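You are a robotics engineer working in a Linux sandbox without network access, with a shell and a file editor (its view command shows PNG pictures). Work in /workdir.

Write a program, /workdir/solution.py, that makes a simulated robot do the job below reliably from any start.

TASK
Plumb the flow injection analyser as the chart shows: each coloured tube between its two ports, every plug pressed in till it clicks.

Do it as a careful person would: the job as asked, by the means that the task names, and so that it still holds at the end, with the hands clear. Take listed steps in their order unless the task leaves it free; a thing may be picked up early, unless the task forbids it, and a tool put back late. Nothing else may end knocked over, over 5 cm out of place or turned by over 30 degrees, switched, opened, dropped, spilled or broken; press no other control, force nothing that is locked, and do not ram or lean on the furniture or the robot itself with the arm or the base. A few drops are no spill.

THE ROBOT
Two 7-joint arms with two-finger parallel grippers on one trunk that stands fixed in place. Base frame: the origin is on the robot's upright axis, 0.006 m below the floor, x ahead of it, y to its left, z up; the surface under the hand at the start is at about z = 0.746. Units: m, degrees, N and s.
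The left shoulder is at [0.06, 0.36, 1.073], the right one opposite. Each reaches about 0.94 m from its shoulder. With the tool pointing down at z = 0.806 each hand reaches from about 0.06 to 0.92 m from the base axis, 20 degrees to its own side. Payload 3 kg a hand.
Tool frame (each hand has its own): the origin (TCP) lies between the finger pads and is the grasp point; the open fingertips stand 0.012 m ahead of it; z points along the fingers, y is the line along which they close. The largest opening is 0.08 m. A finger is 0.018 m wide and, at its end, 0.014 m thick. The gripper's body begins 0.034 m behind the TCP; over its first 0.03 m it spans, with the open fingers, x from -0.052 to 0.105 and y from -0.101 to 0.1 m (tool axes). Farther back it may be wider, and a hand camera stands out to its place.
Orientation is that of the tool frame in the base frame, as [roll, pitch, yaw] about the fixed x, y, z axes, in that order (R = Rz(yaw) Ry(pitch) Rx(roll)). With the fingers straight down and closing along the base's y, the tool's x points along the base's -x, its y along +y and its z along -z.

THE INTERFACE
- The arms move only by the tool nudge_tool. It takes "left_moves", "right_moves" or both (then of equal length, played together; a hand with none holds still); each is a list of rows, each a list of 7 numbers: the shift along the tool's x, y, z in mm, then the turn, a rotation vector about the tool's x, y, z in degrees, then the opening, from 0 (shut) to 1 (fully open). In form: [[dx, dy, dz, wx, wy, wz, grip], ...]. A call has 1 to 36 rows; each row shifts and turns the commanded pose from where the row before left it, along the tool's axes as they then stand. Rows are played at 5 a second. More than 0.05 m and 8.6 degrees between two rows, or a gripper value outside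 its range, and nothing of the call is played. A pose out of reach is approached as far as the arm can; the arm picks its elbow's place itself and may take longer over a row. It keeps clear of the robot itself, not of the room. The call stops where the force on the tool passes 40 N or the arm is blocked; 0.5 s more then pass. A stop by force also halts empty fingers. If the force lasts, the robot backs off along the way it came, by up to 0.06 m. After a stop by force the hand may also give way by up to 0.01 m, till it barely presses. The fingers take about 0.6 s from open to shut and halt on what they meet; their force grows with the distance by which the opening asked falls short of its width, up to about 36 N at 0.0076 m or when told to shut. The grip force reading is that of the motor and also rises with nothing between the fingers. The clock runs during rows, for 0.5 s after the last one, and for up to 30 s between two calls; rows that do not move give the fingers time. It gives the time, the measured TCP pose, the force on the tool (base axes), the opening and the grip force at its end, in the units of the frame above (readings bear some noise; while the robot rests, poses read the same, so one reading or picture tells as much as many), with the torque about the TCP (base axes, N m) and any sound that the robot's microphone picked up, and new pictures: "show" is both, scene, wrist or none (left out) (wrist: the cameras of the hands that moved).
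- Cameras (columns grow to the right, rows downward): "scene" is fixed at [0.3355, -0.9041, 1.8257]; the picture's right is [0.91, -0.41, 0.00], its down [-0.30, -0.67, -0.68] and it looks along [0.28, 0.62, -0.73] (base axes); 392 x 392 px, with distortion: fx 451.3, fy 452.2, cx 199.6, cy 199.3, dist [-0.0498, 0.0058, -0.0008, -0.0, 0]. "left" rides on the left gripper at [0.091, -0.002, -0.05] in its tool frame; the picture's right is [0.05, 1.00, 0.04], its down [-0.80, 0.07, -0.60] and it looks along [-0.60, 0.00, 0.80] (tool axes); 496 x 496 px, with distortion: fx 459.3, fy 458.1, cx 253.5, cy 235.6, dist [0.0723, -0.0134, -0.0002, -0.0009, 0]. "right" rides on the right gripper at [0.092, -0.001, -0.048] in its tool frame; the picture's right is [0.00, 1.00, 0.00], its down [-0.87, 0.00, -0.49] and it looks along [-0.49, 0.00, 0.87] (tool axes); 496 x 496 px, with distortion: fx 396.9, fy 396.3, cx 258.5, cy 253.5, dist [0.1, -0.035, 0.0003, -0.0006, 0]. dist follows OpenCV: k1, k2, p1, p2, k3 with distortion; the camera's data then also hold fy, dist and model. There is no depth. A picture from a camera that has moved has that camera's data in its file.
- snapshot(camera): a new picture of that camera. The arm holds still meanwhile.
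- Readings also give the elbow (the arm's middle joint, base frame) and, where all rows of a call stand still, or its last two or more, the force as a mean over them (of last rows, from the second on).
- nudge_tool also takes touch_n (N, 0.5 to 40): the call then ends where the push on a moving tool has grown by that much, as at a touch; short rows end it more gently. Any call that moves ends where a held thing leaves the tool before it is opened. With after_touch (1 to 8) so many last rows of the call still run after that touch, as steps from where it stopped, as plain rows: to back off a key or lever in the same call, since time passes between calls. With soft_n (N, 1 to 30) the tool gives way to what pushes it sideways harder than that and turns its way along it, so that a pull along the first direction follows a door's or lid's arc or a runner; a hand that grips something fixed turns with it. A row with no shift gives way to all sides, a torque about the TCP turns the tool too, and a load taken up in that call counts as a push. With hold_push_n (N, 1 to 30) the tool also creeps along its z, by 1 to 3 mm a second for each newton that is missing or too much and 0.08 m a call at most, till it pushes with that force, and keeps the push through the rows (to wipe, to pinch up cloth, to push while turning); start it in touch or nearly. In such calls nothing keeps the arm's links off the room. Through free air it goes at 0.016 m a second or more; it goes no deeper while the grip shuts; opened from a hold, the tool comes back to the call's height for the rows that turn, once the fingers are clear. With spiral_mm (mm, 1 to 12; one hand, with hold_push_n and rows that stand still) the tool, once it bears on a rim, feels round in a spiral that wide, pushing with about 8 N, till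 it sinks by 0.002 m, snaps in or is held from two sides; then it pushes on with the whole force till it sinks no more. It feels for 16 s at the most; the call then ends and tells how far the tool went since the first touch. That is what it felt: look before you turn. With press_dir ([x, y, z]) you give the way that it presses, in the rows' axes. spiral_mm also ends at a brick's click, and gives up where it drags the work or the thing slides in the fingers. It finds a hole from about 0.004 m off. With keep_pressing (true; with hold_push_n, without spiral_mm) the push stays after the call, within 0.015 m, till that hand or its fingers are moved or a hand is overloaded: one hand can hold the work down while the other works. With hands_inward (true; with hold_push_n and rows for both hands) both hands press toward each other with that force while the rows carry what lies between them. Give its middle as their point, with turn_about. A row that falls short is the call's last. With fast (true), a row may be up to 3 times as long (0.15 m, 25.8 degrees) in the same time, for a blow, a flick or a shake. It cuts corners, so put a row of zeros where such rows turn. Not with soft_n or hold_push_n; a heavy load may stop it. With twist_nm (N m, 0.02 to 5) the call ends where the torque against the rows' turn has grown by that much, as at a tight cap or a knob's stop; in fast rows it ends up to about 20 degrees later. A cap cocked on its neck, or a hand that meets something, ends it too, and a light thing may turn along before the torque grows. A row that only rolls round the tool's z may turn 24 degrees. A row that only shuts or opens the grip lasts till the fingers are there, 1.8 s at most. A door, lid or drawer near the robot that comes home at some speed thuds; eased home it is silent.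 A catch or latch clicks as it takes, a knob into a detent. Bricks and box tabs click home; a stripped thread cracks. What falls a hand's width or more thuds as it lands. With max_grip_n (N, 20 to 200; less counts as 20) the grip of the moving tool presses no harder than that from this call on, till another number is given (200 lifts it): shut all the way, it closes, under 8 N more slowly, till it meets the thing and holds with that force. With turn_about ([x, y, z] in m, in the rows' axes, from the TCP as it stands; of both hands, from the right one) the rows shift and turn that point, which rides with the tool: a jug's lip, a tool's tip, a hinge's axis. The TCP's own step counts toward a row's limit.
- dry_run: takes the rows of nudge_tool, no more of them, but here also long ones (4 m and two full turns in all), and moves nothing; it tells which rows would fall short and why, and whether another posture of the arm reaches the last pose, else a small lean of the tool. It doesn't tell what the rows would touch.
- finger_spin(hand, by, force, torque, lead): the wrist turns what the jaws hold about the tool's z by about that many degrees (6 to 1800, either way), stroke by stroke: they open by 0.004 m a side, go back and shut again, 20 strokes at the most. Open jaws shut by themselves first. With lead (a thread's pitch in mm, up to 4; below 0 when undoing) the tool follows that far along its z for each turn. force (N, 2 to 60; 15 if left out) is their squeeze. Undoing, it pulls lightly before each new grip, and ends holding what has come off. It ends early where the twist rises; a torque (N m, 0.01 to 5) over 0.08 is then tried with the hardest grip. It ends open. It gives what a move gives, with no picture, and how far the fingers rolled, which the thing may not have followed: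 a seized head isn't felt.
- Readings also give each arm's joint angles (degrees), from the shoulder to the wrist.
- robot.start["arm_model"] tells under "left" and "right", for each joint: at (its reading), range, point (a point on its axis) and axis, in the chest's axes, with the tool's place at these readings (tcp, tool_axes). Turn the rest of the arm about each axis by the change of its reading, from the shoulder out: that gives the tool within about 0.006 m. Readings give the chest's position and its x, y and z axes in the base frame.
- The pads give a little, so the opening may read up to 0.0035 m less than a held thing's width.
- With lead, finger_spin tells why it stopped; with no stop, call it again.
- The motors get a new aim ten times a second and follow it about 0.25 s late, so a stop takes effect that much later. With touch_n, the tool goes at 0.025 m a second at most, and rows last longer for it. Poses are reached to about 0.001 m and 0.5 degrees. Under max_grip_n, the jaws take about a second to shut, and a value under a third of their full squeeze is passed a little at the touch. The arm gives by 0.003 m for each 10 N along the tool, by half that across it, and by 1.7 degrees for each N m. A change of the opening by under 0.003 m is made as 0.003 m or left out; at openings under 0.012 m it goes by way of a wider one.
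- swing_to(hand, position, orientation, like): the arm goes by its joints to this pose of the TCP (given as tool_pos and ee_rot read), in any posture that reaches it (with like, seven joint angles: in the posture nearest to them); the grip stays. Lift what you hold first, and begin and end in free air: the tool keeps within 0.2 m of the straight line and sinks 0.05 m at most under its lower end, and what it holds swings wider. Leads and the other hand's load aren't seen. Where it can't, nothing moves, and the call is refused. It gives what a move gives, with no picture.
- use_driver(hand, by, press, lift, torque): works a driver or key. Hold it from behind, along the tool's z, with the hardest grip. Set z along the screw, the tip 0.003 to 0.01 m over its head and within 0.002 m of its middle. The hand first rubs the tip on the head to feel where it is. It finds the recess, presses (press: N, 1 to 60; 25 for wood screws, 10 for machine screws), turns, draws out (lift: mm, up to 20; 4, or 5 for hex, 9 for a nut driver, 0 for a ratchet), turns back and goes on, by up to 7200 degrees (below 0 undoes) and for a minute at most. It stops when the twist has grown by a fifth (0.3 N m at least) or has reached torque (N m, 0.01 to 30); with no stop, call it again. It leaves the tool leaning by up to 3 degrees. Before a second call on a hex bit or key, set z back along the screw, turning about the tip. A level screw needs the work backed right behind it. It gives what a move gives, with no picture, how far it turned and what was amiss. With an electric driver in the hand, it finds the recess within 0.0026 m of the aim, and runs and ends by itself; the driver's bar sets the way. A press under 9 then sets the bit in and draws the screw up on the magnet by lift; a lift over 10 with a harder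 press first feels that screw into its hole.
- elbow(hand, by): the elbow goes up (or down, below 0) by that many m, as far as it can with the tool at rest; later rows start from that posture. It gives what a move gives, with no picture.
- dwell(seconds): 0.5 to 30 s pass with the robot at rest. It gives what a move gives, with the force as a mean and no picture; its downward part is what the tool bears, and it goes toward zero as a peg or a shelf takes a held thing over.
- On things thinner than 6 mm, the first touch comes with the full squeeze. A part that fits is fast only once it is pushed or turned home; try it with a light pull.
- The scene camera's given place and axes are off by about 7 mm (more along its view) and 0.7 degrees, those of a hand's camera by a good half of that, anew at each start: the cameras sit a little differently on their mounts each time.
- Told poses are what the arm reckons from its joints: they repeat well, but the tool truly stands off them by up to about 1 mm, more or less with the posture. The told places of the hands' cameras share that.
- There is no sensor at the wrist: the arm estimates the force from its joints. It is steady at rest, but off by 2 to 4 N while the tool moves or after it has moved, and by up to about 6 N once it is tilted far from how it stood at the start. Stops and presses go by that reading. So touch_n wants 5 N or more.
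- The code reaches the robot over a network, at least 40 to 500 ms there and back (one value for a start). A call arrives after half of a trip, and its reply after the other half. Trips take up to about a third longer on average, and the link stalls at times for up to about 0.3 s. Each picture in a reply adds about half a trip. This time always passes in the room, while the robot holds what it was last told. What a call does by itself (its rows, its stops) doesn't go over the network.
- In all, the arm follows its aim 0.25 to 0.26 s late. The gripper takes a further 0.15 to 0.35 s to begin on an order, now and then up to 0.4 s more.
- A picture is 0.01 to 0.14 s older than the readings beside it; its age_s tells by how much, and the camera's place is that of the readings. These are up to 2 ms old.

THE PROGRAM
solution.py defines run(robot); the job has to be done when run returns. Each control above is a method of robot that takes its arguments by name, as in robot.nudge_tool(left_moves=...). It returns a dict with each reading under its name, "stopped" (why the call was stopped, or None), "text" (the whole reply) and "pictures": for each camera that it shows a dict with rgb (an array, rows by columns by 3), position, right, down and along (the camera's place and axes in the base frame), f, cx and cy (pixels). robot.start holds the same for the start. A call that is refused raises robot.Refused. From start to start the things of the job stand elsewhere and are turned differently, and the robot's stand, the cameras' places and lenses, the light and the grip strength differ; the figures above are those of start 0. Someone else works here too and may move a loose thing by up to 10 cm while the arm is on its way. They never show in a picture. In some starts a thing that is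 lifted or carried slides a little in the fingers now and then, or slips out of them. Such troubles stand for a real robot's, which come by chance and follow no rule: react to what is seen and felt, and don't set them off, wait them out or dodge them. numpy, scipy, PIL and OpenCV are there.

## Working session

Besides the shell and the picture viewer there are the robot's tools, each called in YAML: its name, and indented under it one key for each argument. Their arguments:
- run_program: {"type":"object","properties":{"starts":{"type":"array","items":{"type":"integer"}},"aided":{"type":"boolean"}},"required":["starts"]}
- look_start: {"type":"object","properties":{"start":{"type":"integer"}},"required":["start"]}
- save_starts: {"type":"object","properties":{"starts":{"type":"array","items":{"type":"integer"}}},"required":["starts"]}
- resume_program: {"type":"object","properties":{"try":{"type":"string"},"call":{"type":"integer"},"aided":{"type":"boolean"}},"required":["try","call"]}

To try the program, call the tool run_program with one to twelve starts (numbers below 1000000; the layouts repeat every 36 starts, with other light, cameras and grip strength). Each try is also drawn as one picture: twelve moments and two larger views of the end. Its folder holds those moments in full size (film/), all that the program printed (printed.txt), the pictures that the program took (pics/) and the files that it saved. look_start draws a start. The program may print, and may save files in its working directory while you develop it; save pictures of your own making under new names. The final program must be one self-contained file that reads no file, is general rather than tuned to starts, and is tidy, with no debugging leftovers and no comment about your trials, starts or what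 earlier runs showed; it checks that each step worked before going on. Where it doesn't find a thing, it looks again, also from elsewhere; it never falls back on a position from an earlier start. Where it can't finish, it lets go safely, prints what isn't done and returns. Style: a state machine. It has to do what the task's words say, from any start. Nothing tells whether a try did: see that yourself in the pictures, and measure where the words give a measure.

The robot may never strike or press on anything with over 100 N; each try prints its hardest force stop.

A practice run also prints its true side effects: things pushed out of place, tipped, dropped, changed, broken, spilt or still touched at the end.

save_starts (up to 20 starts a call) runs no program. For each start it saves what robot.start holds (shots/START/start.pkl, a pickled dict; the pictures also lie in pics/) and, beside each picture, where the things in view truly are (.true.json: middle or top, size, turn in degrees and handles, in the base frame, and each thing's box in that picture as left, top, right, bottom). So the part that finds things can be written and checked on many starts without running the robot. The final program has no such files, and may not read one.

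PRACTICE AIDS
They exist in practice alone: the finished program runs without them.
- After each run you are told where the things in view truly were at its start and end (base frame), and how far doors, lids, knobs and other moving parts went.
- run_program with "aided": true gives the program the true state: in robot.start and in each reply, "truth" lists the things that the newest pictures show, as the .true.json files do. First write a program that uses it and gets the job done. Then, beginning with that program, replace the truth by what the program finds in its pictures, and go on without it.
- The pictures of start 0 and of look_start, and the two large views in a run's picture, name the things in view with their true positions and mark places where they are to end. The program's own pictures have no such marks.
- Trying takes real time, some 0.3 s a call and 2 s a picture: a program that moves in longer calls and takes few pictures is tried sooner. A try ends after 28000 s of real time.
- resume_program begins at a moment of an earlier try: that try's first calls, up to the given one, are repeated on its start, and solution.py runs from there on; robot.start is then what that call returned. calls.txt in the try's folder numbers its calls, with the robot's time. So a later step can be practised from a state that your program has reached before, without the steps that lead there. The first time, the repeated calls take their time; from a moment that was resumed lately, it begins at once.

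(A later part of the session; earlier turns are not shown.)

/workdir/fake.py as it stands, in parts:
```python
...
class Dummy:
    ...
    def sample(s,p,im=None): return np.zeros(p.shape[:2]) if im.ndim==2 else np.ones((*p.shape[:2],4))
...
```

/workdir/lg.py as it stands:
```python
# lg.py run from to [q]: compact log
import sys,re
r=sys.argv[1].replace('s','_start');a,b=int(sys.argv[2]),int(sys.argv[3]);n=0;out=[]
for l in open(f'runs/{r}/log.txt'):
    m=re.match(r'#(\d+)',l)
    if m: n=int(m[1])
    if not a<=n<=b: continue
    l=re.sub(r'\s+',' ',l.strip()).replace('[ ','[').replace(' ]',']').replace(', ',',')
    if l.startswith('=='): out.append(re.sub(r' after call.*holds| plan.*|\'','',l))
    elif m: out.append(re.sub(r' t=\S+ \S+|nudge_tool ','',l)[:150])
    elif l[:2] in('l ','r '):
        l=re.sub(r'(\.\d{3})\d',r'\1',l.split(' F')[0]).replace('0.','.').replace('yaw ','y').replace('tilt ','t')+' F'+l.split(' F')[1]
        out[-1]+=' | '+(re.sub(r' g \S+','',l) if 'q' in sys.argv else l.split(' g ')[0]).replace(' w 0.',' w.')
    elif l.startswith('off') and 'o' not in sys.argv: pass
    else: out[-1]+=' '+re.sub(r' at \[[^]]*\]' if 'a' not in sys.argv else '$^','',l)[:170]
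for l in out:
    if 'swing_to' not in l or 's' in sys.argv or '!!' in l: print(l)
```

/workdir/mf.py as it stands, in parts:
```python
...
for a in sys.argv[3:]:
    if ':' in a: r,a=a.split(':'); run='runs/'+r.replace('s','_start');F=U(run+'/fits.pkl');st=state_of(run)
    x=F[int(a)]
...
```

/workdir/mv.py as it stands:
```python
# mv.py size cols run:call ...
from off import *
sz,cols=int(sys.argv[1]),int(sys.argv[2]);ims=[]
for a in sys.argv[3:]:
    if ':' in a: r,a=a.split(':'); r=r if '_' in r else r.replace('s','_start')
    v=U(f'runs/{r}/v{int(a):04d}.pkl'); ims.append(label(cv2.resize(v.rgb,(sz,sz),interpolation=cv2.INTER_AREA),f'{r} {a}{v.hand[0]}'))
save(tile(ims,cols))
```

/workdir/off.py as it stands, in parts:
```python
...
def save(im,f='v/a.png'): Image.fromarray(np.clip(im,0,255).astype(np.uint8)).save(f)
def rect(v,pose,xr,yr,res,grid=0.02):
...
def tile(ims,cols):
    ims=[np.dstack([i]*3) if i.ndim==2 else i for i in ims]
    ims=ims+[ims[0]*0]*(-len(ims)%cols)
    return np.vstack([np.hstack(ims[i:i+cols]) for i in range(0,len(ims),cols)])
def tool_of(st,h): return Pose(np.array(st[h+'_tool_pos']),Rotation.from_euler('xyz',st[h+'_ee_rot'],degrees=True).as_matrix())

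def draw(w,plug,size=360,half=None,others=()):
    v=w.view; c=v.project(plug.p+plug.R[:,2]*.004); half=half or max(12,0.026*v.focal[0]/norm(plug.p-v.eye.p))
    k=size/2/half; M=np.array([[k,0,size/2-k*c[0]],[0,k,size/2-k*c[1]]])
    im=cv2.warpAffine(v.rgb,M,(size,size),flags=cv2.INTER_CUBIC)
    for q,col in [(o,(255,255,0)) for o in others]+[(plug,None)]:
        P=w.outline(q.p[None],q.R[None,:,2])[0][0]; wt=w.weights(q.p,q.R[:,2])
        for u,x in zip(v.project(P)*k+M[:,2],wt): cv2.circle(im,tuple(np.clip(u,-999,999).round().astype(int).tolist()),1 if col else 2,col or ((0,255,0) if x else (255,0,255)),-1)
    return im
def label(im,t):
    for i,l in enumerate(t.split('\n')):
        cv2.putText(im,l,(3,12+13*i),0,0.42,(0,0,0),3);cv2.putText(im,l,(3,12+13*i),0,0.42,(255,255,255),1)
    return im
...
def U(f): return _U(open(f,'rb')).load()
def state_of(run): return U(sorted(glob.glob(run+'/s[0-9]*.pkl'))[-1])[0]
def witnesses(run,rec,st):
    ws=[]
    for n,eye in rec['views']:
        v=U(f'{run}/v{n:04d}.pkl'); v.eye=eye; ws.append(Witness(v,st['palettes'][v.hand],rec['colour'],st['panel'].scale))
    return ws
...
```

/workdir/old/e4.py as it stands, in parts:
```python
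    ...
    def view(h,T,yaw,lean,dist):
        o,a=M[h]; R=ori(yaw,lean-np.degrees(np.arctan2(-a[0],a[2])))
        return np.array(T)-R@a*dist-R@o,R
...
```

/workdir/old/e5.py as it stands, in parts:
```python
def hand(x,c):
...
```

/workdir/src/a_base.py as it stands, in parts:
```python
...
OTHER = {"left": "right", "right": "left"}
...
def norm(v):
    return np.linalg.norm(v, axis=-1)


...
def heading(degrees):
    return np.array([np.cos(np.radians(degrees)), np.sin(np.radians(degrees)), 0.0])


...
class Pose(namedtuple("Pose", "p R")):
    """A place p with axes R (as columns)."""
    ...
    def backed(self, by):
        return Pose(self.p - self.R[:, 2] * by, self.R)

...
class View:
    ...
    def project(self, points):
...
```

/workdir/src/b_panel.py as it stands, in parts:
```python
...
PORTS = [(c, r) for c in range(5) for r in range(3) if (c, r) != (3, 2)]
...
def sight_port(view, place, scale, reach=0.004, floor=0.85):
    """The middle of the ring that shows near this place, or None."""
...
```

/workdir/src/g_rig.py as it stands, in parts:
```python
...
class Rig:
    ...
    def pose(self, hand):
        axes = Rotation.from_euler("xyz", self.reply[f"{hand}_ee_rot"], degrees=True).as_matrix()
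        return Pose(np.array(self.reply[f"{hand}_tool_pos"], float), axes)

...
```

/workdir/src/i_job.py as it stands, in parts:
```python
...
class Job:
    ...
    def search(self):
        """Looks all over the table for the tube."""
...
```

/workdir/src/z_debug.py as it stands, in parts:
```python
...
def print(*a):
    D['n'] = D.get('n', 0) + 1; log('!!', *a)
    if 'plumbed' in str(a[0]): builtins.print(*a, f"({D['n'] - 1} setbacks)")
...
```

View /workdir/v/a.png

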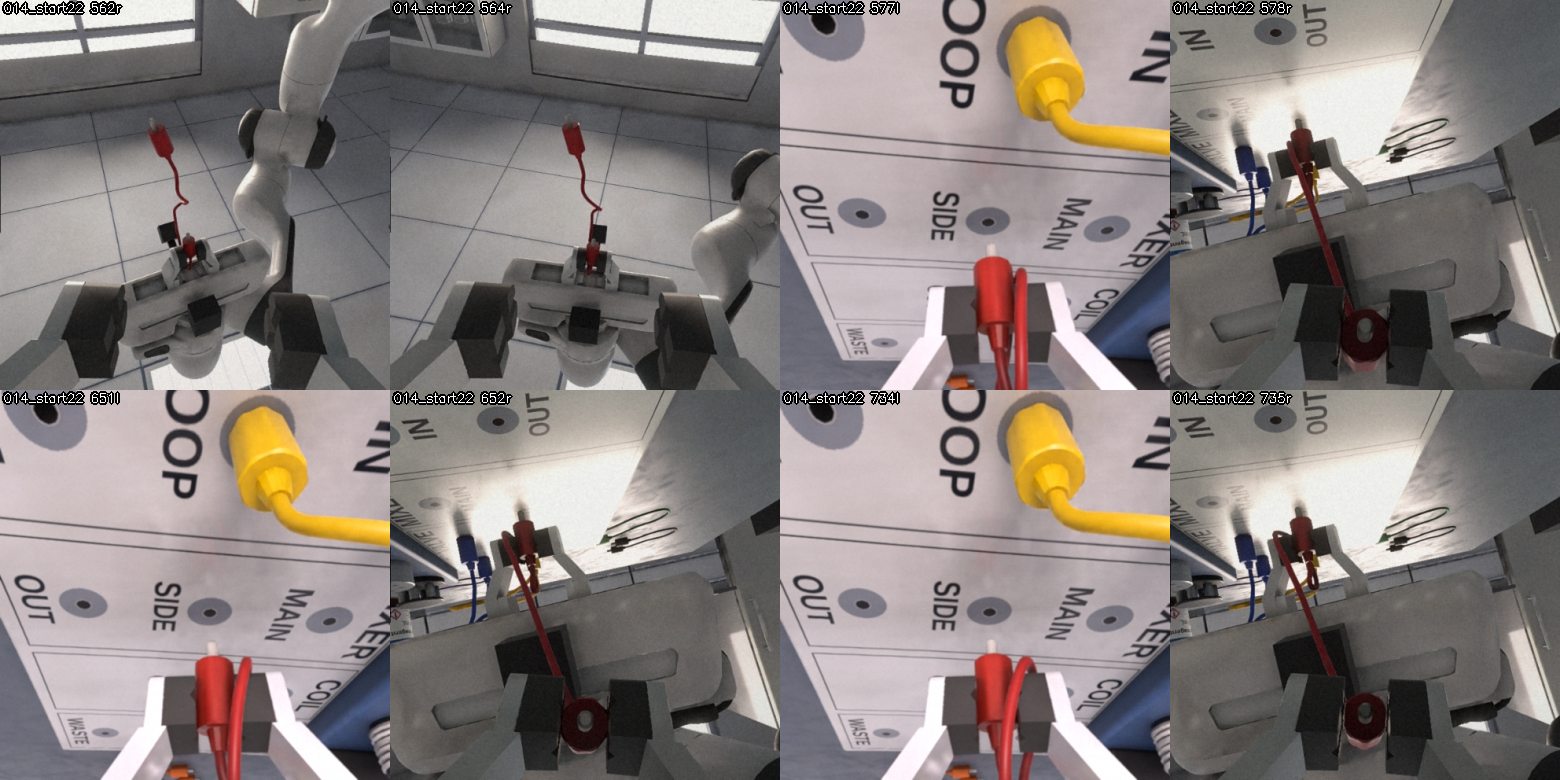

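```bash
cd /workdir && python lg.py 014s7 70 80 | cut -c1-200; python lg.py 014s7 95 102 | cut -c1-260; echo; python lg.py 014s16 314 323 | cut -c1-260; echo;  python lg.py 014s16 652 671 | cut -c1-260;  python mv.py 390 4 014s7:41 43 79 80 2>&1 | tail -1
```

```text
#70 1 | r [.489 -.039 1.050] y125 t92.6 F[-0.9,-1.4,-0.3] w.0123
== blue bring_first {left: (rear,[0.0,0.0,-9.7],-90),right: (front,[4.9,0.0,14.2],12)}
#71 8 | l [.459 .024 1.123] y-83 t2.8 F[1.0,0.6,0.3] w.0123 | r [.419 -.088 1.063] y99 t7.3 F[-0.9,-0.2,0.1] w.0123
#74 8 | l [.450 .050 1.013] y-75 t.1 F[0.9,0.6,-0.2] w.0123 | r [.412 -.058 1.093] y74 t48.2 F[-1.2,0.2,1.3] w.0123
#75 10 | l [.672 .155 .948] y-75 t.3 F[0.5,0.6,-2.6] w.0123 | r [.634 .046 1.028] y74 t47.9 F[-2.7,-1.1,1.7] w.0123
#76 look left
#77 6 | l [.672 .155 .867] y-75 t.2 F[0.9,0.1,-1.5] w.0123 | r [.634 .047 .947] y74 t47.8 F[-2.2,-1.0,2.1] w.0123
#78 5 | l [.672 .155 .829] y-75 t.3 F[1.3,1.6,-0.1] w.0123 | r [.635 .046 .909] y74 t47.9 F[-2.5,-2.6,3.4] w.0123
== blue line_up {left: (rear,[0.0,0.0,-9.7],-90),right: (front,[4.9,0.0,14.2],12)}
#79 look left
#80 look right anchor True [0.13 0.17 0.] anchor True [0.73 1.25 0.] fit7 locate v[79,80] 0.66 [0.64 0.72] d=[-0.6 0.6 0.3] lean=[-0.9 -0.8] tilt 1.2 TRUE err [0.2 0.2 0.9] tilt 1
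#95 2 ['heard: snap'] to port [-0.04 0.67 8.32] | l [.671 .154 .808] y-75 t1.7 F[5.9,-2.3,15.1] w.0123
#96 4 to port [-0.04 0.56 8.74] | l [.671 .154 .808] y-75 t1.3 F[2.5,-2.3,-1.7] w.0123
== blue release {left: (rear,[0.5,-0.8,-10.0],-91),right: (front,[4.9,0.0,14.2],12)}
#97 1 | l [.671 .154 .809] y-75 t1.3 F[1.1,-0.9,-0.4] w.021
#98 3 | l [.671 .154 .833] y-75 t1.3 F[1.1,0.6,-1.2] w.021
#99 10 ['heard: pop','stops so far: 1,the hardest at 42 N','stopped in row 10 (left hand): the force on the tool passed its limit at 42 N (the reading | l [.667 .151 .922] y-76 t5.5 F[0.0,-0.5,-0.4] w.021 !! blue,release: stopped in row 10 (left hand): the for
== blue take_stock {right: (front,[4.9,0.0,14.2],12)}
#100 dwell 0 {'seconds': 1.0} ['stops so far: 1,the hardest at 42 N']
#101 1 ['stops so far: 1,the hardest at 42 N'] | l [.665 .152 .915] y-76 t4.6 F[1.5,0.2,-0.9] w.0301
#102 8 ['stops so far: 1,the hardest at 42 N'] | l [.664 .145 .995] y-76 t4.6 F[0.7,0.3,-1.7] w.0301
== blue hand_over {right: (front,[4.9,0.0,14.2],12)}

#314 9 | l [.459 .024 1.110] y-105 t2.7 F[-1.0,0.4,-2.6] w.0026 | r [.420 -.087 1.050] y123 t59.1 F[-0.8,2.0,-2.1] w.0121
#316 9 | l [.449 .050 1.000] y-60 t.2 F[0.4,0.0,-1.4] w.0026 | r [.412 -.057 1.081] y74 t47.8 F[-2.2,0.8,-1.4] w.0121
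#317 12 | l [.741 .178 .932] y-60 t.1 F[0.1,1.0,-0.4] w.0026 | r [.704 .068 1.014] y74 t48.1 F[-1.2,0.9,-2.0] w.0121
#318 look left
#319 6 | l [.741 .178 .853] y-60 t.4 F[-1.3,0.1,-1.3] w.0026 | r [.703 .069 .933] y73 t48.0 F[-0.4,2.1,-0.5] w.0121
#320 5 ['stops so far: 1,the hardest at 40 N','stopped in row 5 (left hand): the force on the tool passed its limit at 40 N (the readings are from aft | l [.741 .177 .820] y-60 t.1 F[-0.7,-0.3,-0.9] w.0026 | r [.703 .070 .900] y74 t48.0 F[-0.7,1.2,-0.8] w.0121
== blue take_stock {left: (rear,[-0.0,-0.0,-10.0],-90),right: (front,[4.9,0.0,14.0],12)}
#321 dwell 0 {'seconds': 1.0} ['stops so far: 1,the hardest at 40 N']
#322 1 ['stops so far: 1,the hardest at 40 N'] | l [.741 .177 .820] y-60 t.1 F[-0.2,0.0,-0.5] w.0296
#323 8 ['stops so far: 1,the hardest at 40 N'] | l [.741 .177 .900] y-60 t.1 F[0.3,0.2,-2.5] w.0296
== blue hand_over {right: (front,[4.9,0.0,14.0],12)}

#652 1 ['stops so far: 1,the hardest at 40 N'] | r [.471 -.036 1.024] y-71 t59.1 F[0.4,0.9,-0.2] w.0119
== red change_hands {left: (front,[4.9,0.0,14.0],12),right: (front,[4.9,0.0,14.0],12)}
#653 16 ['stops so far: 1,the hardest at 40 N','stopped in row 12 (left hand): the held thing left the tool; the commanded pose is now the measured on | l [.460 .020 1.137] y-90 t5.1 F[-1.8,0.8,-2.1] w.0 | r [.462 -.082 1.046] y-11 t55.5 F[0.2,1.8,-0.7] w.0119
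== red take_stock {left: (front,[4.9,0.0,14.0],12),right: (front,[4.9,0.0,14.0],12)}
#654 dwell 0 {'seconds': 1.0} ['stops so far: 1,the hardest at 40 N']
#655 1 ['stops so far: 1,the hardest at 40 N'] | l [.460 .02 1.137] y-90 t5.1 F[-2.3,1.4,-1.6] w.03
#656 8 ['stops so far: 1,the hardest at 40 N'] | l [.46 .012 1.217] y-90 t5.0 F[0.0,0.5,-1.8] w.03
== red hand_over {right: (front,[4.9,0.0,14.0],12)}
#657 5 ['stops so far: 1,the hardest at 40 N'] | l [.459 .012 1.217] y-90 t5.1 F[0.2,0.4,-2.0] w.03 | r [.462 -.082 1.100] y-11 t55.4 F[-0.6,2.7,-1.9] w.0121
#661 27 ['stops so far: 1,the hardest at 40 N'] | l [.449 .104 1.204] y90 t48.1 F[-0.2,-0.4,1.6] w.03 | r [.450 -.014 1.105] y90 t53.8 F[0.1,2.6,-1.0] w.0119
#662 look left fit54 locate v[662] 0.76 [0.8] d=[1.3 0.2 -4.7] lean=[-46.8 -1.9] tilt 6.7 TRUE err [-0.4 2.1 1.7] tilt 130 !! red,hand_over: the plug has turned in the fingers
== red take_stock {right: (front,[17.3,0.6,7.9],-43)}
#663 dwell 0 {'seconds': 1.0} ['stops so far: 1,the hardest at 40 N']
#664 1 ['stops so far: 1,the hardest at 40 N'] | l [.449 .104 1.204] y90 t48.0 F[0.0,-0.3,1.6] w.03
#665 8 ['stops so far: 1,the hardest at 40 N'] | l [.449 .163 1.257] y90 t48.0 F[1.2,1.0,-0.6] w.03
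== red put_down {right: (front,[17.3,0.6,7.9],-43)}
#667 21 ['stops so far: 1,the hardest at 40 N'] | l [.500 .359 1.101] y-40 t.0 F[-0.2,-0.5,-0.5] w.03 | r [.419 -.360 1.100] y90 t.2 F[1.1,1.5,0.0] w.0121
#668 6 ['stops so far: 1,the hardest at 40 N'] | l [.499 .360 1.100] y-40 t.0 F[0.3,-1.1,-1.2] w.03 | r [.419 -.359 .999] y90 t.2 F[0.5,0.9,-0.3] w.0121
#669 19 ['stops so far: 1,the hardest at 40 N'] | r [.419 -.519 .770] y90 t.2 F[0.3,1.2,-0.4] w.0121
#670 1 ['stops so far: 1,the hardest at 40 N'] | r [.419 -.519 .770] y90 t.2 F[0.5,1.1,-0.4] w.0301
#671 8 ['heard: thud,thud,thud','stops so far: 1,the hardest at 40 N'] | r [.42 -.52 .851] y90 t.2 F[0.0,0.1,0.0] w.0301
== red pick {}
FileNotFoundError: [Errno 2] No such file or directory: 'runs/014_start7/v0041.pkl'
```

```bash
cd /workdir && sed -i "s/l=re.sub(r'\\\\s+',' ',l.strip())/l=re.sub(r'\\\\s+',' ',re.sub(r\"'stops so far[^']*',? ?\",'',l).replace('[]','').strip())/; s/\.replace('0\.','\.')/.replace('[0.','[.').replace(' 0.',' .').replace('-0.','-.')/" lg.py; ls runs/014_start7/v00[3-6]*; python mv.py 390 4 014s7:42 44 53 55 79 80 107 76 2>&1 | tail -1
```

```text
runs/014_start7/v0030.pkl
runs/014_start7/v0033.pkl
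runs/014_start7/v0042.pkl
runs/014_start7/v0044.pkl
runs/014_start7/v0054.pkl
runs/014_start7/v0060.pkl
runs/014_start7/v0066.pkl
runs/014_start7/v0068.pkl
FileNotFoundError: [Errno 2] No such file or directory: 'runs/014_start7/v0053.pkl'
```

```bash
cd /workdir && python mv.py 390 4 014s7:42 44 54 60 79 80 107 014s16:649; python lg.py 014s16 622 651 | grep fit | cut -c1-200
```

```text
#639 look right fit52 hang v[639,630] 0.55 [0.89 0.23] d=[0. 0. 0.] lean=[0. -0.] tilt 134.8 TRUE err [-0. 0.3 -2.2] tilt 32
#650 look right fit53 swung v[650,648] 0.66 [0.68 0.68] d=[1.9 -0.5 4.3] lean=[13.1 -5.] tilt 147.7 TRUE err [0.1 1.7 2.2] tilt 32Traceback (most recent call last):
  File "/workdir/mv.py", line 6, in <module>
    v=U(f'runs/{r}/v{int(a):04d}.pkl'); ims.append(label(cv2.resize(v.rgb,(sz,sz),interpolation=cv2.INTER_AREA),f'{r} {a}{v.hand[0]}'))
  File "/workdir/off.py", line 44, in U
    def U(f): return _U(open(f,'rb')).load()
                        ~~~~^^^^^^^^
FileNotFoundError: [Errno 2] No such file or directory: 'runs/014_start16/v0649.pkl'
```

View /workdir/v/a.png

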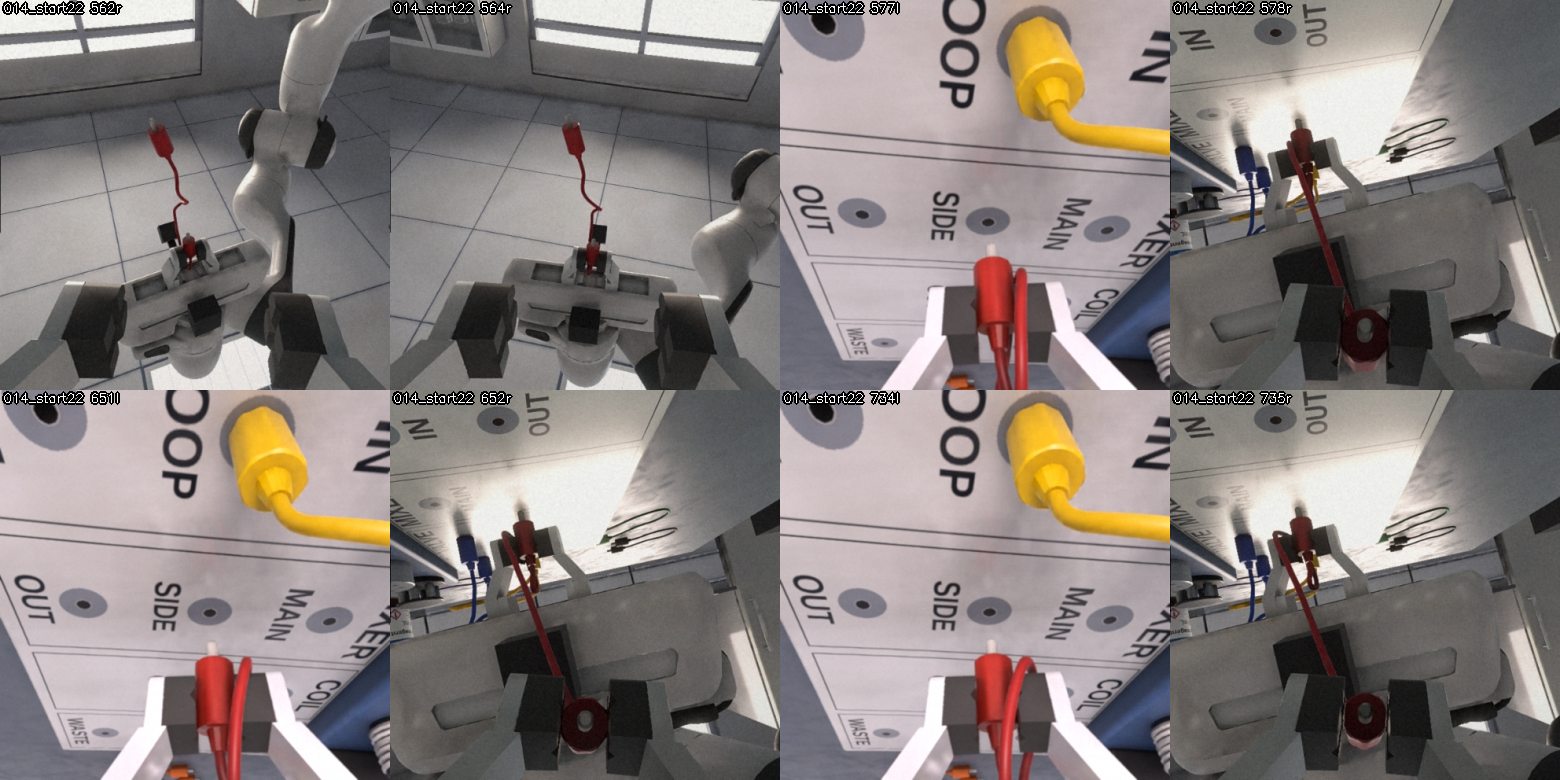

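```bash
cd /workdir && sed -i "s|    v=U(f'runs/{r}/v{int(a):04d}.pkl');|    a=min((int(f[-8:-4]) for f in glob.glob(f'runs/{r}/v*.pkl')),key=lambda n:abs(n-int(a)));v=U(f'runs/{r}/v{int(a):04d}.pkl');|" mv.py; python mv.py 340 4 014s7:42 44 54 60 79 80 014s16:630 639
```

```text
(no output)
```

View /workdir/v/a.png

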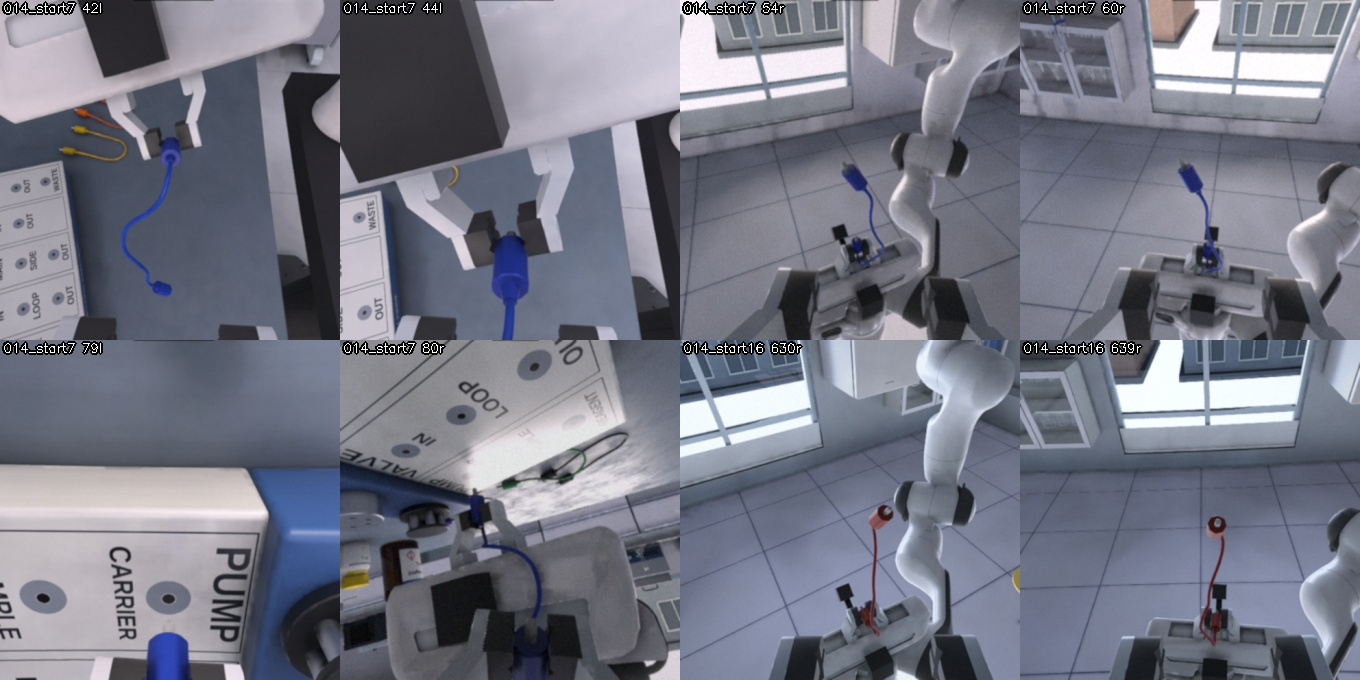

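```bash
cd /workdir && cat > mz.py <<'E'
# mz.py size cols half_m run:call ... zoom on the other hand's TCP
from off import *
sz,cols,hm=int(sys.argv[1]),int(sys.argv[2]),float(sys.argv[3]);ims=[]
for a in sys.argv[4:]:
    if ':' in a: r,a=a.split(':'); r=r.replace('s','_start')
    a=min((int(f[-8:-4]) for f in glob.glob(f'runs/{r}/v*.pkl')),key=lambda n:abs(n-int(a)));v=U(f'runs/{r}/v{int(a):04d}.pkl')
    p=tool_of(v.state,OTHER[v.hand]).backed(.012).p;c=v.project(p);k=sz/2/(hm*v.focal[0]/norm(p-v.eye.p))
    im=cv2.warpAffine(v.rgb,np.array([[-k,0,sz/2+k*c[0]],[0,-k,sz/2+k*c[1]]]),(sz,sz),flags=cv2.INTER_CUBIC)
    ims.append(label((255*(im/255)**.7).astype(np.uint8),f'{r} {a}{v.hand[0]}'))
save(tile(ims,cols))
E
python mz.py 300 5 0.05 014s7:54 60 66 80 $(for n in $(grep -A2 "== .* line_up.*'front'" runs/014_start7/log.txt | grep -o '^#[0-9]*' | tr -d '#' | sed -n '4~2p'); do echo $n; done | head -6)
```

```text
(no output)
```

View /workdir/v/a.png

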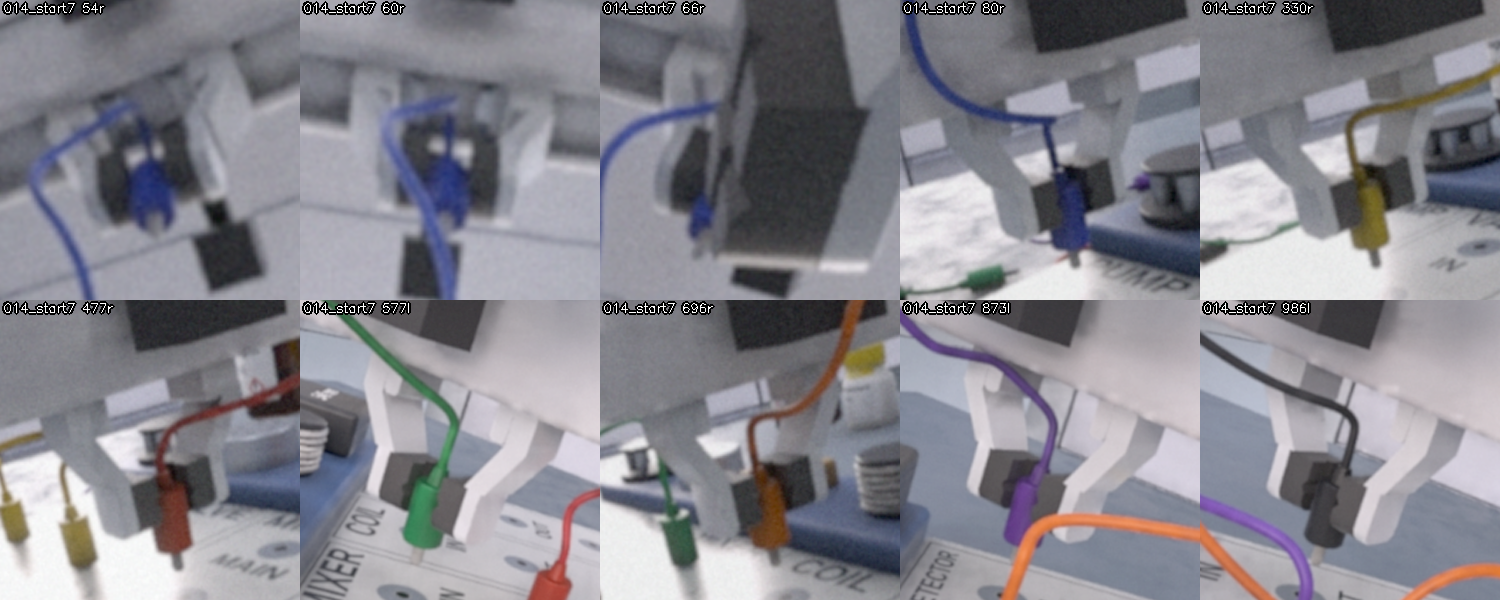

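```bash
cd /workdir && cat > t1.py <<'E'
from off import *
ims=[]
for s,a in ((2,834),(0,882),(1,916),(22,1372)):
    run=f'runs/014_start{s}';st=U(f'{run}/s{a:04d}.pkl')[0];P=st['panel']
    for f in [f for f in sorted(glob.glob(run+'/v*.pkl')) if int(f[-8:-4])>a][:4]:
        v=U(f);o=[]
        for port in PORTS:
            sc=max([fl for fl in np.arange(.6,1,.01) if sight_port(v,P.port(port),P.scale,.008,fl) is not None],default=0)
            if sc>.8: o.append(f'{port}{sc:.2f}');ims.append(label(rect(v,Pose(P.port(port),P.pose.R),(-.03,.03),(-.03,.03),.0004,0)[:150,:150].copy(),f'{s} {sc:.2f}'))
        print(s,v.n,*o)
save(tile(ims,8))
E
python t1.py; python lg.py 014s2 846 863 | cut -c1-230
```

```text
2 838 (1, 2)0.80
2 840 (2, 0)0.80 (2, 1)0.84 (2, 2)0.82 (3, 1)0.82
2 843 (1, 1)0.80 (2, 0)0.80 (2, 1)0.80 (2, 2)0.82
2 845 (0, 2)0.80 (1, 1)0.85 (1, 2)0.81 (2, 2)0.80 (3, 1)0.84 (4, 0)0.88 (4, 1)0.85 (4, 2)0.87
0 885 (0, 1)0.82 (1, 1)0.83 (2, 1)0.80
0 887 (0, 2)0.84 (1, 2)0.84 (4, 0)0.80
0 891 (2, 2)0.81
0 893 (1, 1)0.80 (3, 0)0.80 (4, 0)0.87 (4, 1)0.83 (4, 2)0.82
1 919 (0, 1)0.80
1 921
1 924
1 926 (0, 1)0.80 (4, 1)0.83 (4, 2)0.84
22 1376 (0, 1)0.82
22 1378 (2, 1)0.81 (3, 0)0.82 (3, 1)0.83
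22 1380 (3, 1)0.81
22 1382 (0, 1)0.80 (4, 0)0.87 (4, 1)0.87 (4, 2)0.86
#846 14 | l [.500 .360 1.117] y-40 t.5 F[1.9,2.4,2.6] w.0799 | r [.640 -.163 1.001] y-0 t29.2 F[0.2,0.9,2.8] w.0795
#847 look right
#848 8 | r [.614 -.173 .948] y-15 t.1 F[1.5,-1.7,0.4] w.0261
#849 4 | r [.613 -.173 .911] y-15 t.2 F[-0.3,0.3,1.1] w.0261
#850 10 | r [.613 -.173 .832] y-15 t.1 F[0.9,0.1,2.2] w.0261
#851 10 {'touch_n': 12} | r [.613 -.174 .812] y-15 t.2 F[0.2,1.1,2.3] w.0261
#852 1 | r [.613 -.174 .812] y-15 t.2 F[0.5,1.4,2.6] w.0122
#853 10 ['heard: pop'] | r [.613 -.174 .842] y-15 t.2 F[-0.3,0.3,0.8] w.0122
#854 8 | r [.609 -.177 .922] y-15 t.7 F[-5.4,-6.9,-17.1] w.0125
== purple catch {right: (rear,[-0.0,-0.0,-10.0],-90)}
#855 6 | l [.500 .359 1.117] y-40 t.5 F[2.8,1.6,1.4] w.0399 | r [.612 -.173 1.044] y-15 t.4 F[0.8,0.8,-24.7] w.0122
#856 23 ['heard: pop','stopped in row 22 (right hand): the force on the tool passed its limit at 46 N (the readings are from after the stop); the comm | l [.523 .168 1.044] y-109 t96.6 F[4.2,2.6,-0.5] w.0399 | r [.479 -.011 1.216]
== purple take_stock {right: (rear,[-0.0,-0.0,-10.0],-90)}
#857 dwell 0 {'seconds': 1.0} ['heard: pop',]
#858 1 | l [.523 .168 1.044] y-109 t96.6 F[4.5,2.4,-1.0] w.0399
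== purple catch {right: (rear,[-0.0,-0.0,-10.0],-90)}
#860 5 | l [.525 .149 1.038] y-115 t102.2 F[3.1,5.2,-0.7] w.0399 | r [.470 -.002 1.230] y90 t5.1 F[4.0,2.6,-14.4] w.0122
#861 4 ['heard: pop','stopped in row 4 (left hand): the force on the tool passed its limit at 80 N (the readings are from after the stop); the command | l [.529 .155 1.006] y-114 t100.7 F[3.8,5.0,-15.5] w.0399 | r [.469 -.000 1.24
== purple take_stock {right: (rear,[-0.0,-0.0,-10.0],-90)}
#862 dwell 0 {'seconds': 1.0}
#863 1 | l [.529 .155 1.007] y-114 t100.7 F[3.0,5.4,-14.4] w.0399
== purple put_down {right: (rear,[-0.0,-0.0,-10.0],-90)}
```

View /workdir/v/a.png

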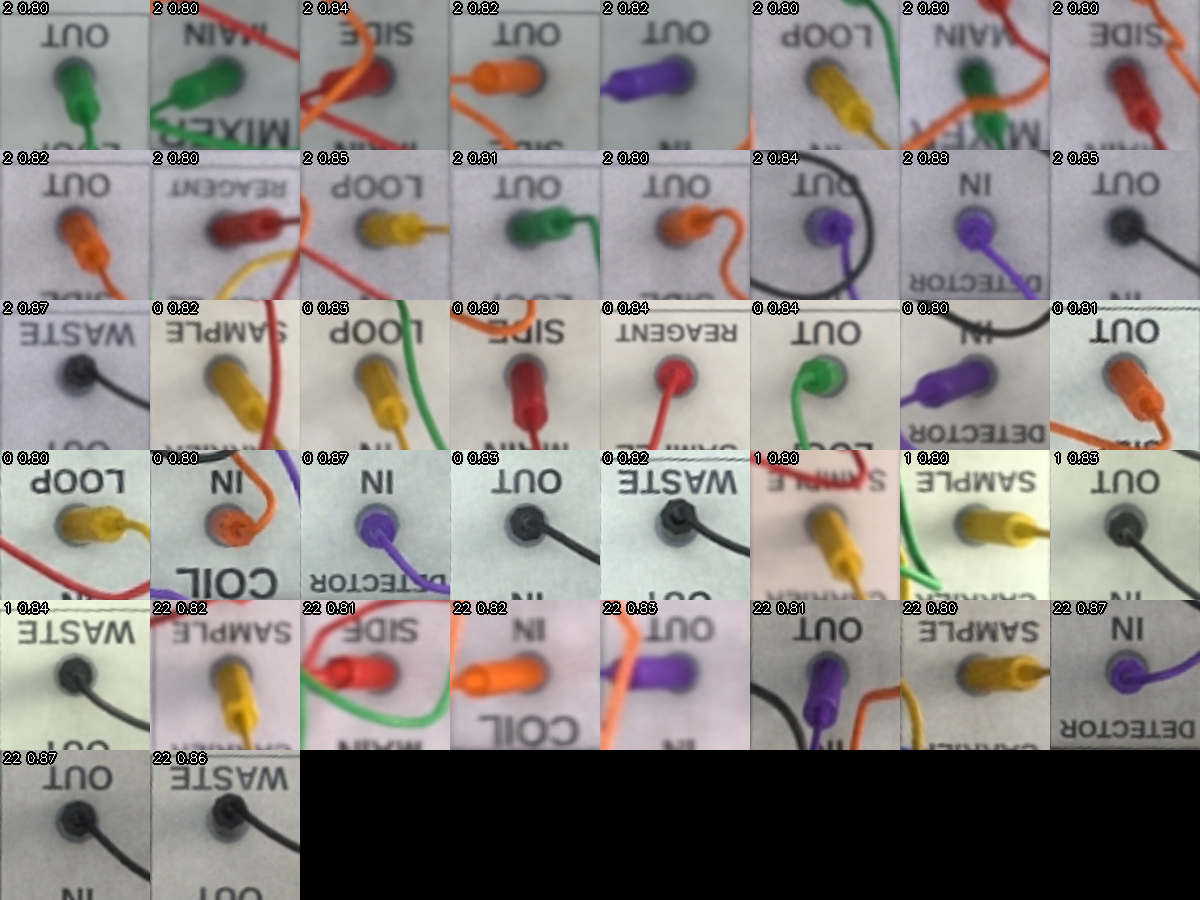

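```bash
cd /workdir && cat > t1.py <<'E'
from off import *
def ratio(v,p,k):
    g=v.sample(p+k*np.array([[r*heading(a) for a in range(0,360,20)] for r in(0.0008,.0057)])).mean(-1);return g[0].mean()/np.percentile(g[1],20)
for s,a in ((2,834),(0,882),(1,916),(22,1372)):
    run=f'runs/014_start{s}';fs=sorted(glob.glob(run+'/v*.pkl'))
    P0=U(sorted(glob.glob(run+'/s0*.pkl'))[1])[0]['panel'];P=U(f'{run}/s{a:04d}.pkl')[0]['panel']
    for nm,P,ff in(('empty',P0,fs[:8]),('full',P,[f for f in fs if int(f[-8:-4])>a][:4])):
        o=[]
        for f in ff:
            v=U(f);r=[ratio(v,p,P.scale) for port in PORTS for p in [sight_port(v,P.port(port),P.scale,.012,.75)] if p is not None]
            if r:o.append(f'{min(r):.2f}-{max(r):.2f}')
        print(s,nm,*o)
E
python t1.py; for r in 0 1 2 7 16 22; do grep -h "hang \|swung \|catch:" runs/014_start$r/log.txt | sed "s/  */ /g; s/ at \[[^]]*\]//; s/d=\[0. 0. 0.\] lean=\[[^]]*\]//" | python -c "
import sys,re
for l in sys.stdin:
    m=re.search(r'\] (\d\.\d\d) .*tilt ([\d.]+)(?: TRUE err \[(.*)\] tilt (\d+))?',l.split(' TRUE')[0]);e=re.search(r'err \[(.*)\] tilt (\d+)',l)
    if not m or float(m[1])<.5 or float(m[2])>50 or e and (max(abs(float(x)) for x in e[1].split())>(7 if 'hang' in l else 2.5) or abs(float(m[2])-int(e[2]))>12): print($r,l.strip()[:150])
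"; done
```

```text
2 empty 0.56-0.57 0.57-0.64 0.32-0.51 0.26-0.49 0.25-0.54 0.31-0.52 0.44-0.74 0.38-0.65
2 full 0.90-1.10 0.91-1.18 0.86-1.06 0.77-1.06
0 empty 0.40-0.43 0.34-0.39 0.29-0.42 0.26-0.52 0.20-0.50 0.24-0.42 0.27-0.74 0.24-0.52
0 full 0.80-1.08 0.89-1.19 0.88-1.13 0.46-1.12
1 empty 0.49-0.61 0.42-0.46 0.29-0.46 0.23-0.52 0.21-0.55 0.22-0.52 0.33-0.77 0.22-0.57
1 full 0.91-0.95 0.95-1.40 0.89-1.01 0.92-1.09
22 empty 0.50-0.63 0.38-0.57 0.35-0.62 0.26-0.52 0.28-0.45 0.28-0.60 0.28-0.62 0.18-0.47
22 full 0.93-0.98 0.95-1.15 0.84-1.12 0.81-1.14
0 hang none [251, 249]
0 !! red, catch: no plug hangs from the hand
0 fit60 hang v[632, 626] 0.61 [0.57 0.67]  tilt 4.8 TRUE err [ 9.2 -64.7 -106.2] tilt 37
0 fit61 swung v[640, 638] 0.62 [0.52 0.71] d=[-1. -0.6 -1.6] lean=[-0.3 0.9] tilt 5.6 TRUE err [ 8.9 -62.8 -104.6] tilt 36
0 fit66 hang v[701, 699] 0.77 [0.78 0.76]  tilt 29.3 TRUE err [ 30. 29.2 -140.5] tilt 6
0 fit67 swung v[705, 703] 0.67 [0.61 0.83] d=[ 0.7 -2.2 2.4] lean=[5.5 1.5] tilt 30.5 TRUE err [ 11.5 41.9 -144.7] tilt 6
1 fit52 swung v[575, 573] 0.83 [0.93 0.76] d=[ 1.1 1.2 -1.1] lean=[-2.3 0.5] tilt 10.1 TRUE err [0.4 0.3 2.6] tilt 10
1 fit66 hang v[713, 711] 0.91 [0.92 0.9 ]  tilt 8.4 TRUE err [ 8.6 34.2 -152.5] tilt 6
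1 fit67 swung v[717, 715] 0.88 [0.83 0.93] d=[1.8 0.4 2.2] lean=[ 2.2 -0.6] tilt 9.0 TRUE err [ 8.5 36. -154.8] tilt 6
2 fit49 hang v[527, 525] 0.51 [0.68 0.36]  tilt 37.7 TRUE err [ -0.7 12. -22.9] tilt 104
2 fit50 swung v[531, 529] 0.36 [0.6 0.36] d=[ 4.6 18. -2.6] lean=[14.7 18.6] tilt 57.4 TRUE err [ 2.5 3.6 -9.8] tilt 104
2 !! orange, catch: no straight way
2 fit56 swung v[568, 566] 0.88 [0.89 0.89] d=[ 2.9 -0.4 4.9] lean=[ 5.7 -0.7] tilt 26.7 TRUE err [ 0.6 3.2 -1.3] tilt 21
2 !! purple, catch: stopped in row 22 (right hand): the force on the tool passed its limit at 46 N (the readings are from after the stop); the commanded
2 !! purple, catch: stopped in row 4 (left hand): the force on the tool passed its limit at 80 N (the readings are from after the stop); the commanded p
2 fit86 hang v[890, 888] 0.66 [0.76 0.64]  tilt 61.8 TRUE err [-0.8 -0.4 0.1] tilt 66
2 fit87 swung v[894, 892] 0.57 [0.4 0.87] d=[ 1.4 -1.2 4.7] lean=[-13. -6.4] tilt 68.2 TRUE err [-2.8 -0.4 0.2] tilt 65
2 !! purple, catch: the hanging plug has swung away
2 fit88 hang v[903, 901] 0.66 [0.56 0.76]  tilt 69.7 TRUE err [-1. -1.1 2.3] tilt 74
2 fit89 swung v[907, 905] 0.45 [0.12 0.83] d=[ 2.7 -3. 3.7] lean=[-10.6 -5.8] tilt 77.7 TRUE err [ 1.2 -1.9 2.6] tilt 76
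2 !! purple, catch: the hanging plug has swung away
2 fit93 hang v[948, 940] 0.47 [0.3 0.65]  tilt 9.6 TRUE err [ -8.3 -14.6 15.6] tilt 74
2 fit94 swung v[958, 956] 0.19 [0.31 0.18] d=[-6.7 13.2 7.2] lean=[-6. -1.6] tilt 13.4 TRUE err [-1.2 -1.9 6.5] tilt 78
2 !! purple, catch: the hanging plug has swung away
2 fit95 hang v[979, 971] 0.65 [0.66 0.73]  tilt 81.2 TRUE err [-0.8 0.5 0.4] tilt 78
2 fit96 swung v[989, 987] 0.79 [0.79 0.87] d=[12. 3.2 -7.2] lean=[-1.2 6.7] tilt 74.4 TRUE err [-0.1 0.5 0.1] tilt 74
2 fit99 hang v[1015, 1013] 0.44 [0.43 0.49]  tilt 87.7 TRUE err [ 11. -10.1 147.7] tilt 46
2 !! purple, catch: the hanging plug can't be reached
2 !! purple, catch: no straight way
2 fit106 hang v[1105, 1103] 0.47 [0.39 0.66]  tilt 27.3 TRUE err [ 1.6 6.4 -11.4] tilt 105
2 fit107 swung v[1109, 1107] 0.47 [0.61 0.46] d=[1.1 6.4 0.1] lean=[ 8.9 24.5] tilt 54.0 TRUE err [ 4.4 3.9 -8. ] tilt 105
2 !! purple, catch: no straight way
7 fit6 swung v[68, 66] 0.64 [0.69 0.59] d=[-0.1 2.8 0.8] lean=[-7.5 -3.9] tilt 29.0 TRUE err [-3.2 4. 4.7] tilt 31
7 fit11 hang v[153, 144] 0.42 [0.47 0.38]  tilt 72.3 TRUE err [ -2.2 -8.9 -16.9] tilt 105
7 !! blue, catch: the hanging plug can't be reached
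7 fit12 hang v[176, 167] 0.42 [0.41 0.46]  tilt 28.4 TRUE err [ 3.9 -12. -21.4] tilt 105
7 fit13 swung v[187, 185] 0.42 [0.59 0.41] d=[ -1.8 -13.1 -10.9] lean=[ 10.1 -15.7] tilt 47.4 TRUE err [ 4.9 -3. -6.4] tilt 105
7 !! blue, catch: no straight way
7 fit23 hang v[260, 258] 0.44 [0.51 0.38]  tilt 21.4 TRUE err [1.1 1.8 3.8] tilt 32
7 fit24 swung v[264, 262] 0.66 [0.75 0.58] d=[-0.9 1.3 -1.8] lean=[-6.2 3.3] tilt 22.3 TRUE err [1.3 4.2 5.7] tilt 32
7 fit75 hang v[784, 775] 0.45 [0.36 0.58]  tilt 13.0 TRUE err [0.1 0. 3.5] tilt 9
7 fit76 swung v[795, 793] 0.60 [0.55 0.7 ] d=[-7.4 -1.3 -7.4] lean=[3.4 6.3] tilt 14.4 TRUE err [-0.5 9.6 7.4] tilt 9
7 fit81 hang v[854, 849] 0.71 [0.73 0.71]  tilt 44.0 TRUE err [ 24.2 22.7 -130.7] tilt 7
7 fit82 swung v[861, 859] 0.84 [0.79 0.9 ] d=[ 0.1 -1.8 2.2] lean=[ 3.3 -6.5] tilt 37.1 TRUE err [ 9.6 30.9 -132.6] tilt 7
16 fit4 hang v[81, 72] 0.46 [0.5 0.43]  tilt 2.7 TRUE err [0.3 0.5 0.7] tilt 6
16 fit5 swung v[92, 90] 0.58 [0.76 0.52] d=[-6.5 0.7 -2.6] lean=[25.1 -0.9] tilt 27.0 TRUE err [0. 7.4 3.3] tilt 6
16 fit10 swung v[154, 152] 0.68 [0.73 0.64] d=[-0.3 1.6 -1.6] lean=[ 1.4 -5.2] tilt 54.8 TRUE err [-0.9 0.5 -0. ] tilt 56
16 fit13 hang v[174, 172] 0.48 [0.59 0.39]  tilt 2.2 TRUE err [-0.8 4.4 5.4] tilt 20
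16 fit14 swung v[178, 176] 0.57 [0.45 0.72] d=[-4.5 -0.5 -5.4] lean=[-2.1 3.7] tilt 3.8 TRUE err [-0. 9.1 9.7] tilt 20
16 fit17 hang v[234, 232] 0.51 [0.46 0.63]  tilt 10.1 TRUE err [0.4 1. 3.5] tilt 33
16 fit18 swung v[238, 236] 0.67 [0.57 0.81] d=[-3.8 1.8 -3.6] lean=[0.5 7.5] tilt 16.4 TRUE err [0. 6.3 6.8] tilt 33
16 fit21 hang v[304, 298] 0.54 [0.56 0.53]  tilt 70.3 TRUE err [-0.2 0.3 0.1] tilt 71
16 fit22 swung v[311, 309] 0.69 [0.69 0.7 ] d=[-0.3 -0.4 -1.4] lean=[6.4 2.4] tilt 71.0 TRUE err [-0.1 -0.4 -0.2] tilt 71
16 fit26 swung v[342, 340] 0.61 [0.68 0.64] d=[-3.9 1.9 0.3] lean=[25.1 -1.7] tilt 51.7 TRUE err [-3.8 4.5 1.8] tilt 51
16 fit52 hang v[639, 630] 0.55 [0.89 0.23]  tilt 134.8 TRUE err [-0. 0.3 -2.2] tilt 32
16 fit53 swung v[650, 648] 0.66 [0.68 0.68] d=[ 1.9 -0.5 4.3] lean=[13.1 -5. ] tilt 147.7 TRUE err [0.1 1.7 2.2] tilt 32
22 !! blue, catch: the hanging plug can't be reached
22 !! blue, catch: the hanging plug can't be reached
22 fit10 swung v[153, 151] 0.53 [0.16 0.92] d=[-0.9 -3.9 -1.5] lean=[ 0.6 -3.5] tilt 10.3 TRUE err [-0.7 4.9 4.4] tilt 11
22 !! blue, catch: the hanging plug has swung away
22 fit12 swung v[165, 163] 0.85 [0.96 0.87] d=[-0.1 -5.5 -6.2] lean=[-0.4 -5.4] tilt 8.2 TRUE err [-1. 1.8 3.8] tilt 8
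22 fit16 swung v[202, 200] 0.70 [0.66 0.76] d=[-3.5 3.3 0.6] lean=[6.6 5.8] tilt 52.7 TRUE err [-0.4 5.6 -1.2] tilt 47
22 fit50 hang v[631, 625] 0.70 [0.69 0.72]  tilt 52.4 TRUE err [-0.1 -0.6 -0.5] tilt 55
22 fit51 swung v[640, 638] 0.91 [0.89 0.92] d=[-0. -0.5 0.7] lean=[-2.8 -1.7] tilt 54.3 TRUE err [-0.2 0.3 -0.5] tilt 55
22 fit57 swung v[724, 722] 0.75 [0.75 0.79] d=[ 2.8 -4.2 4.9] lean=[4.2 0.8] tilt 40.0 TRUE err [ 1.6 -3.2 -3.5] tilt 42
22 fit69 swung v[836, 834] 0.88 [0.86 0.89] d=[-0.5 -0. -0.6] lean=[-3.2 -1.6] tilt 8.3 TRUE err [ 1. -1.5 3.7] tilt 9
```

```bash
cd /workdir && cat > t1.py <<'E'
from off import *
ims=[]
for a in sys.argv[1:]:
    if ':' in a: r,a=a.split(':'); run='runs/'+r.replace('s','_start');F=U(run+'/fits.pkl');st=state_of(run)
    x=F[int(a)];row=[]
    for w,sc in zip(witnesses(run,x,st),x['fit'].scores):
        p=x['fit'].plug;h=1.5*0.026*w.view.focal[0]/norm(p.p-w.view.eye.p);row.append(label(draw(w,p,170,h),f"{r}:{a} v{w.view.n} {sc:.2f}"))
    w.view.rgb=(np.dstack([w.image[...,0]]*3)*255).astype(np.uint8);ims+=row+[draw(w,p,170,h)]
save(tile(ims,9))
E
python t1.py 014s2:49 50 87 89 93 94 014s7:6 11 24 76 014s16:5 14 18 26 014s22:10
```

```text
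(no output)
```

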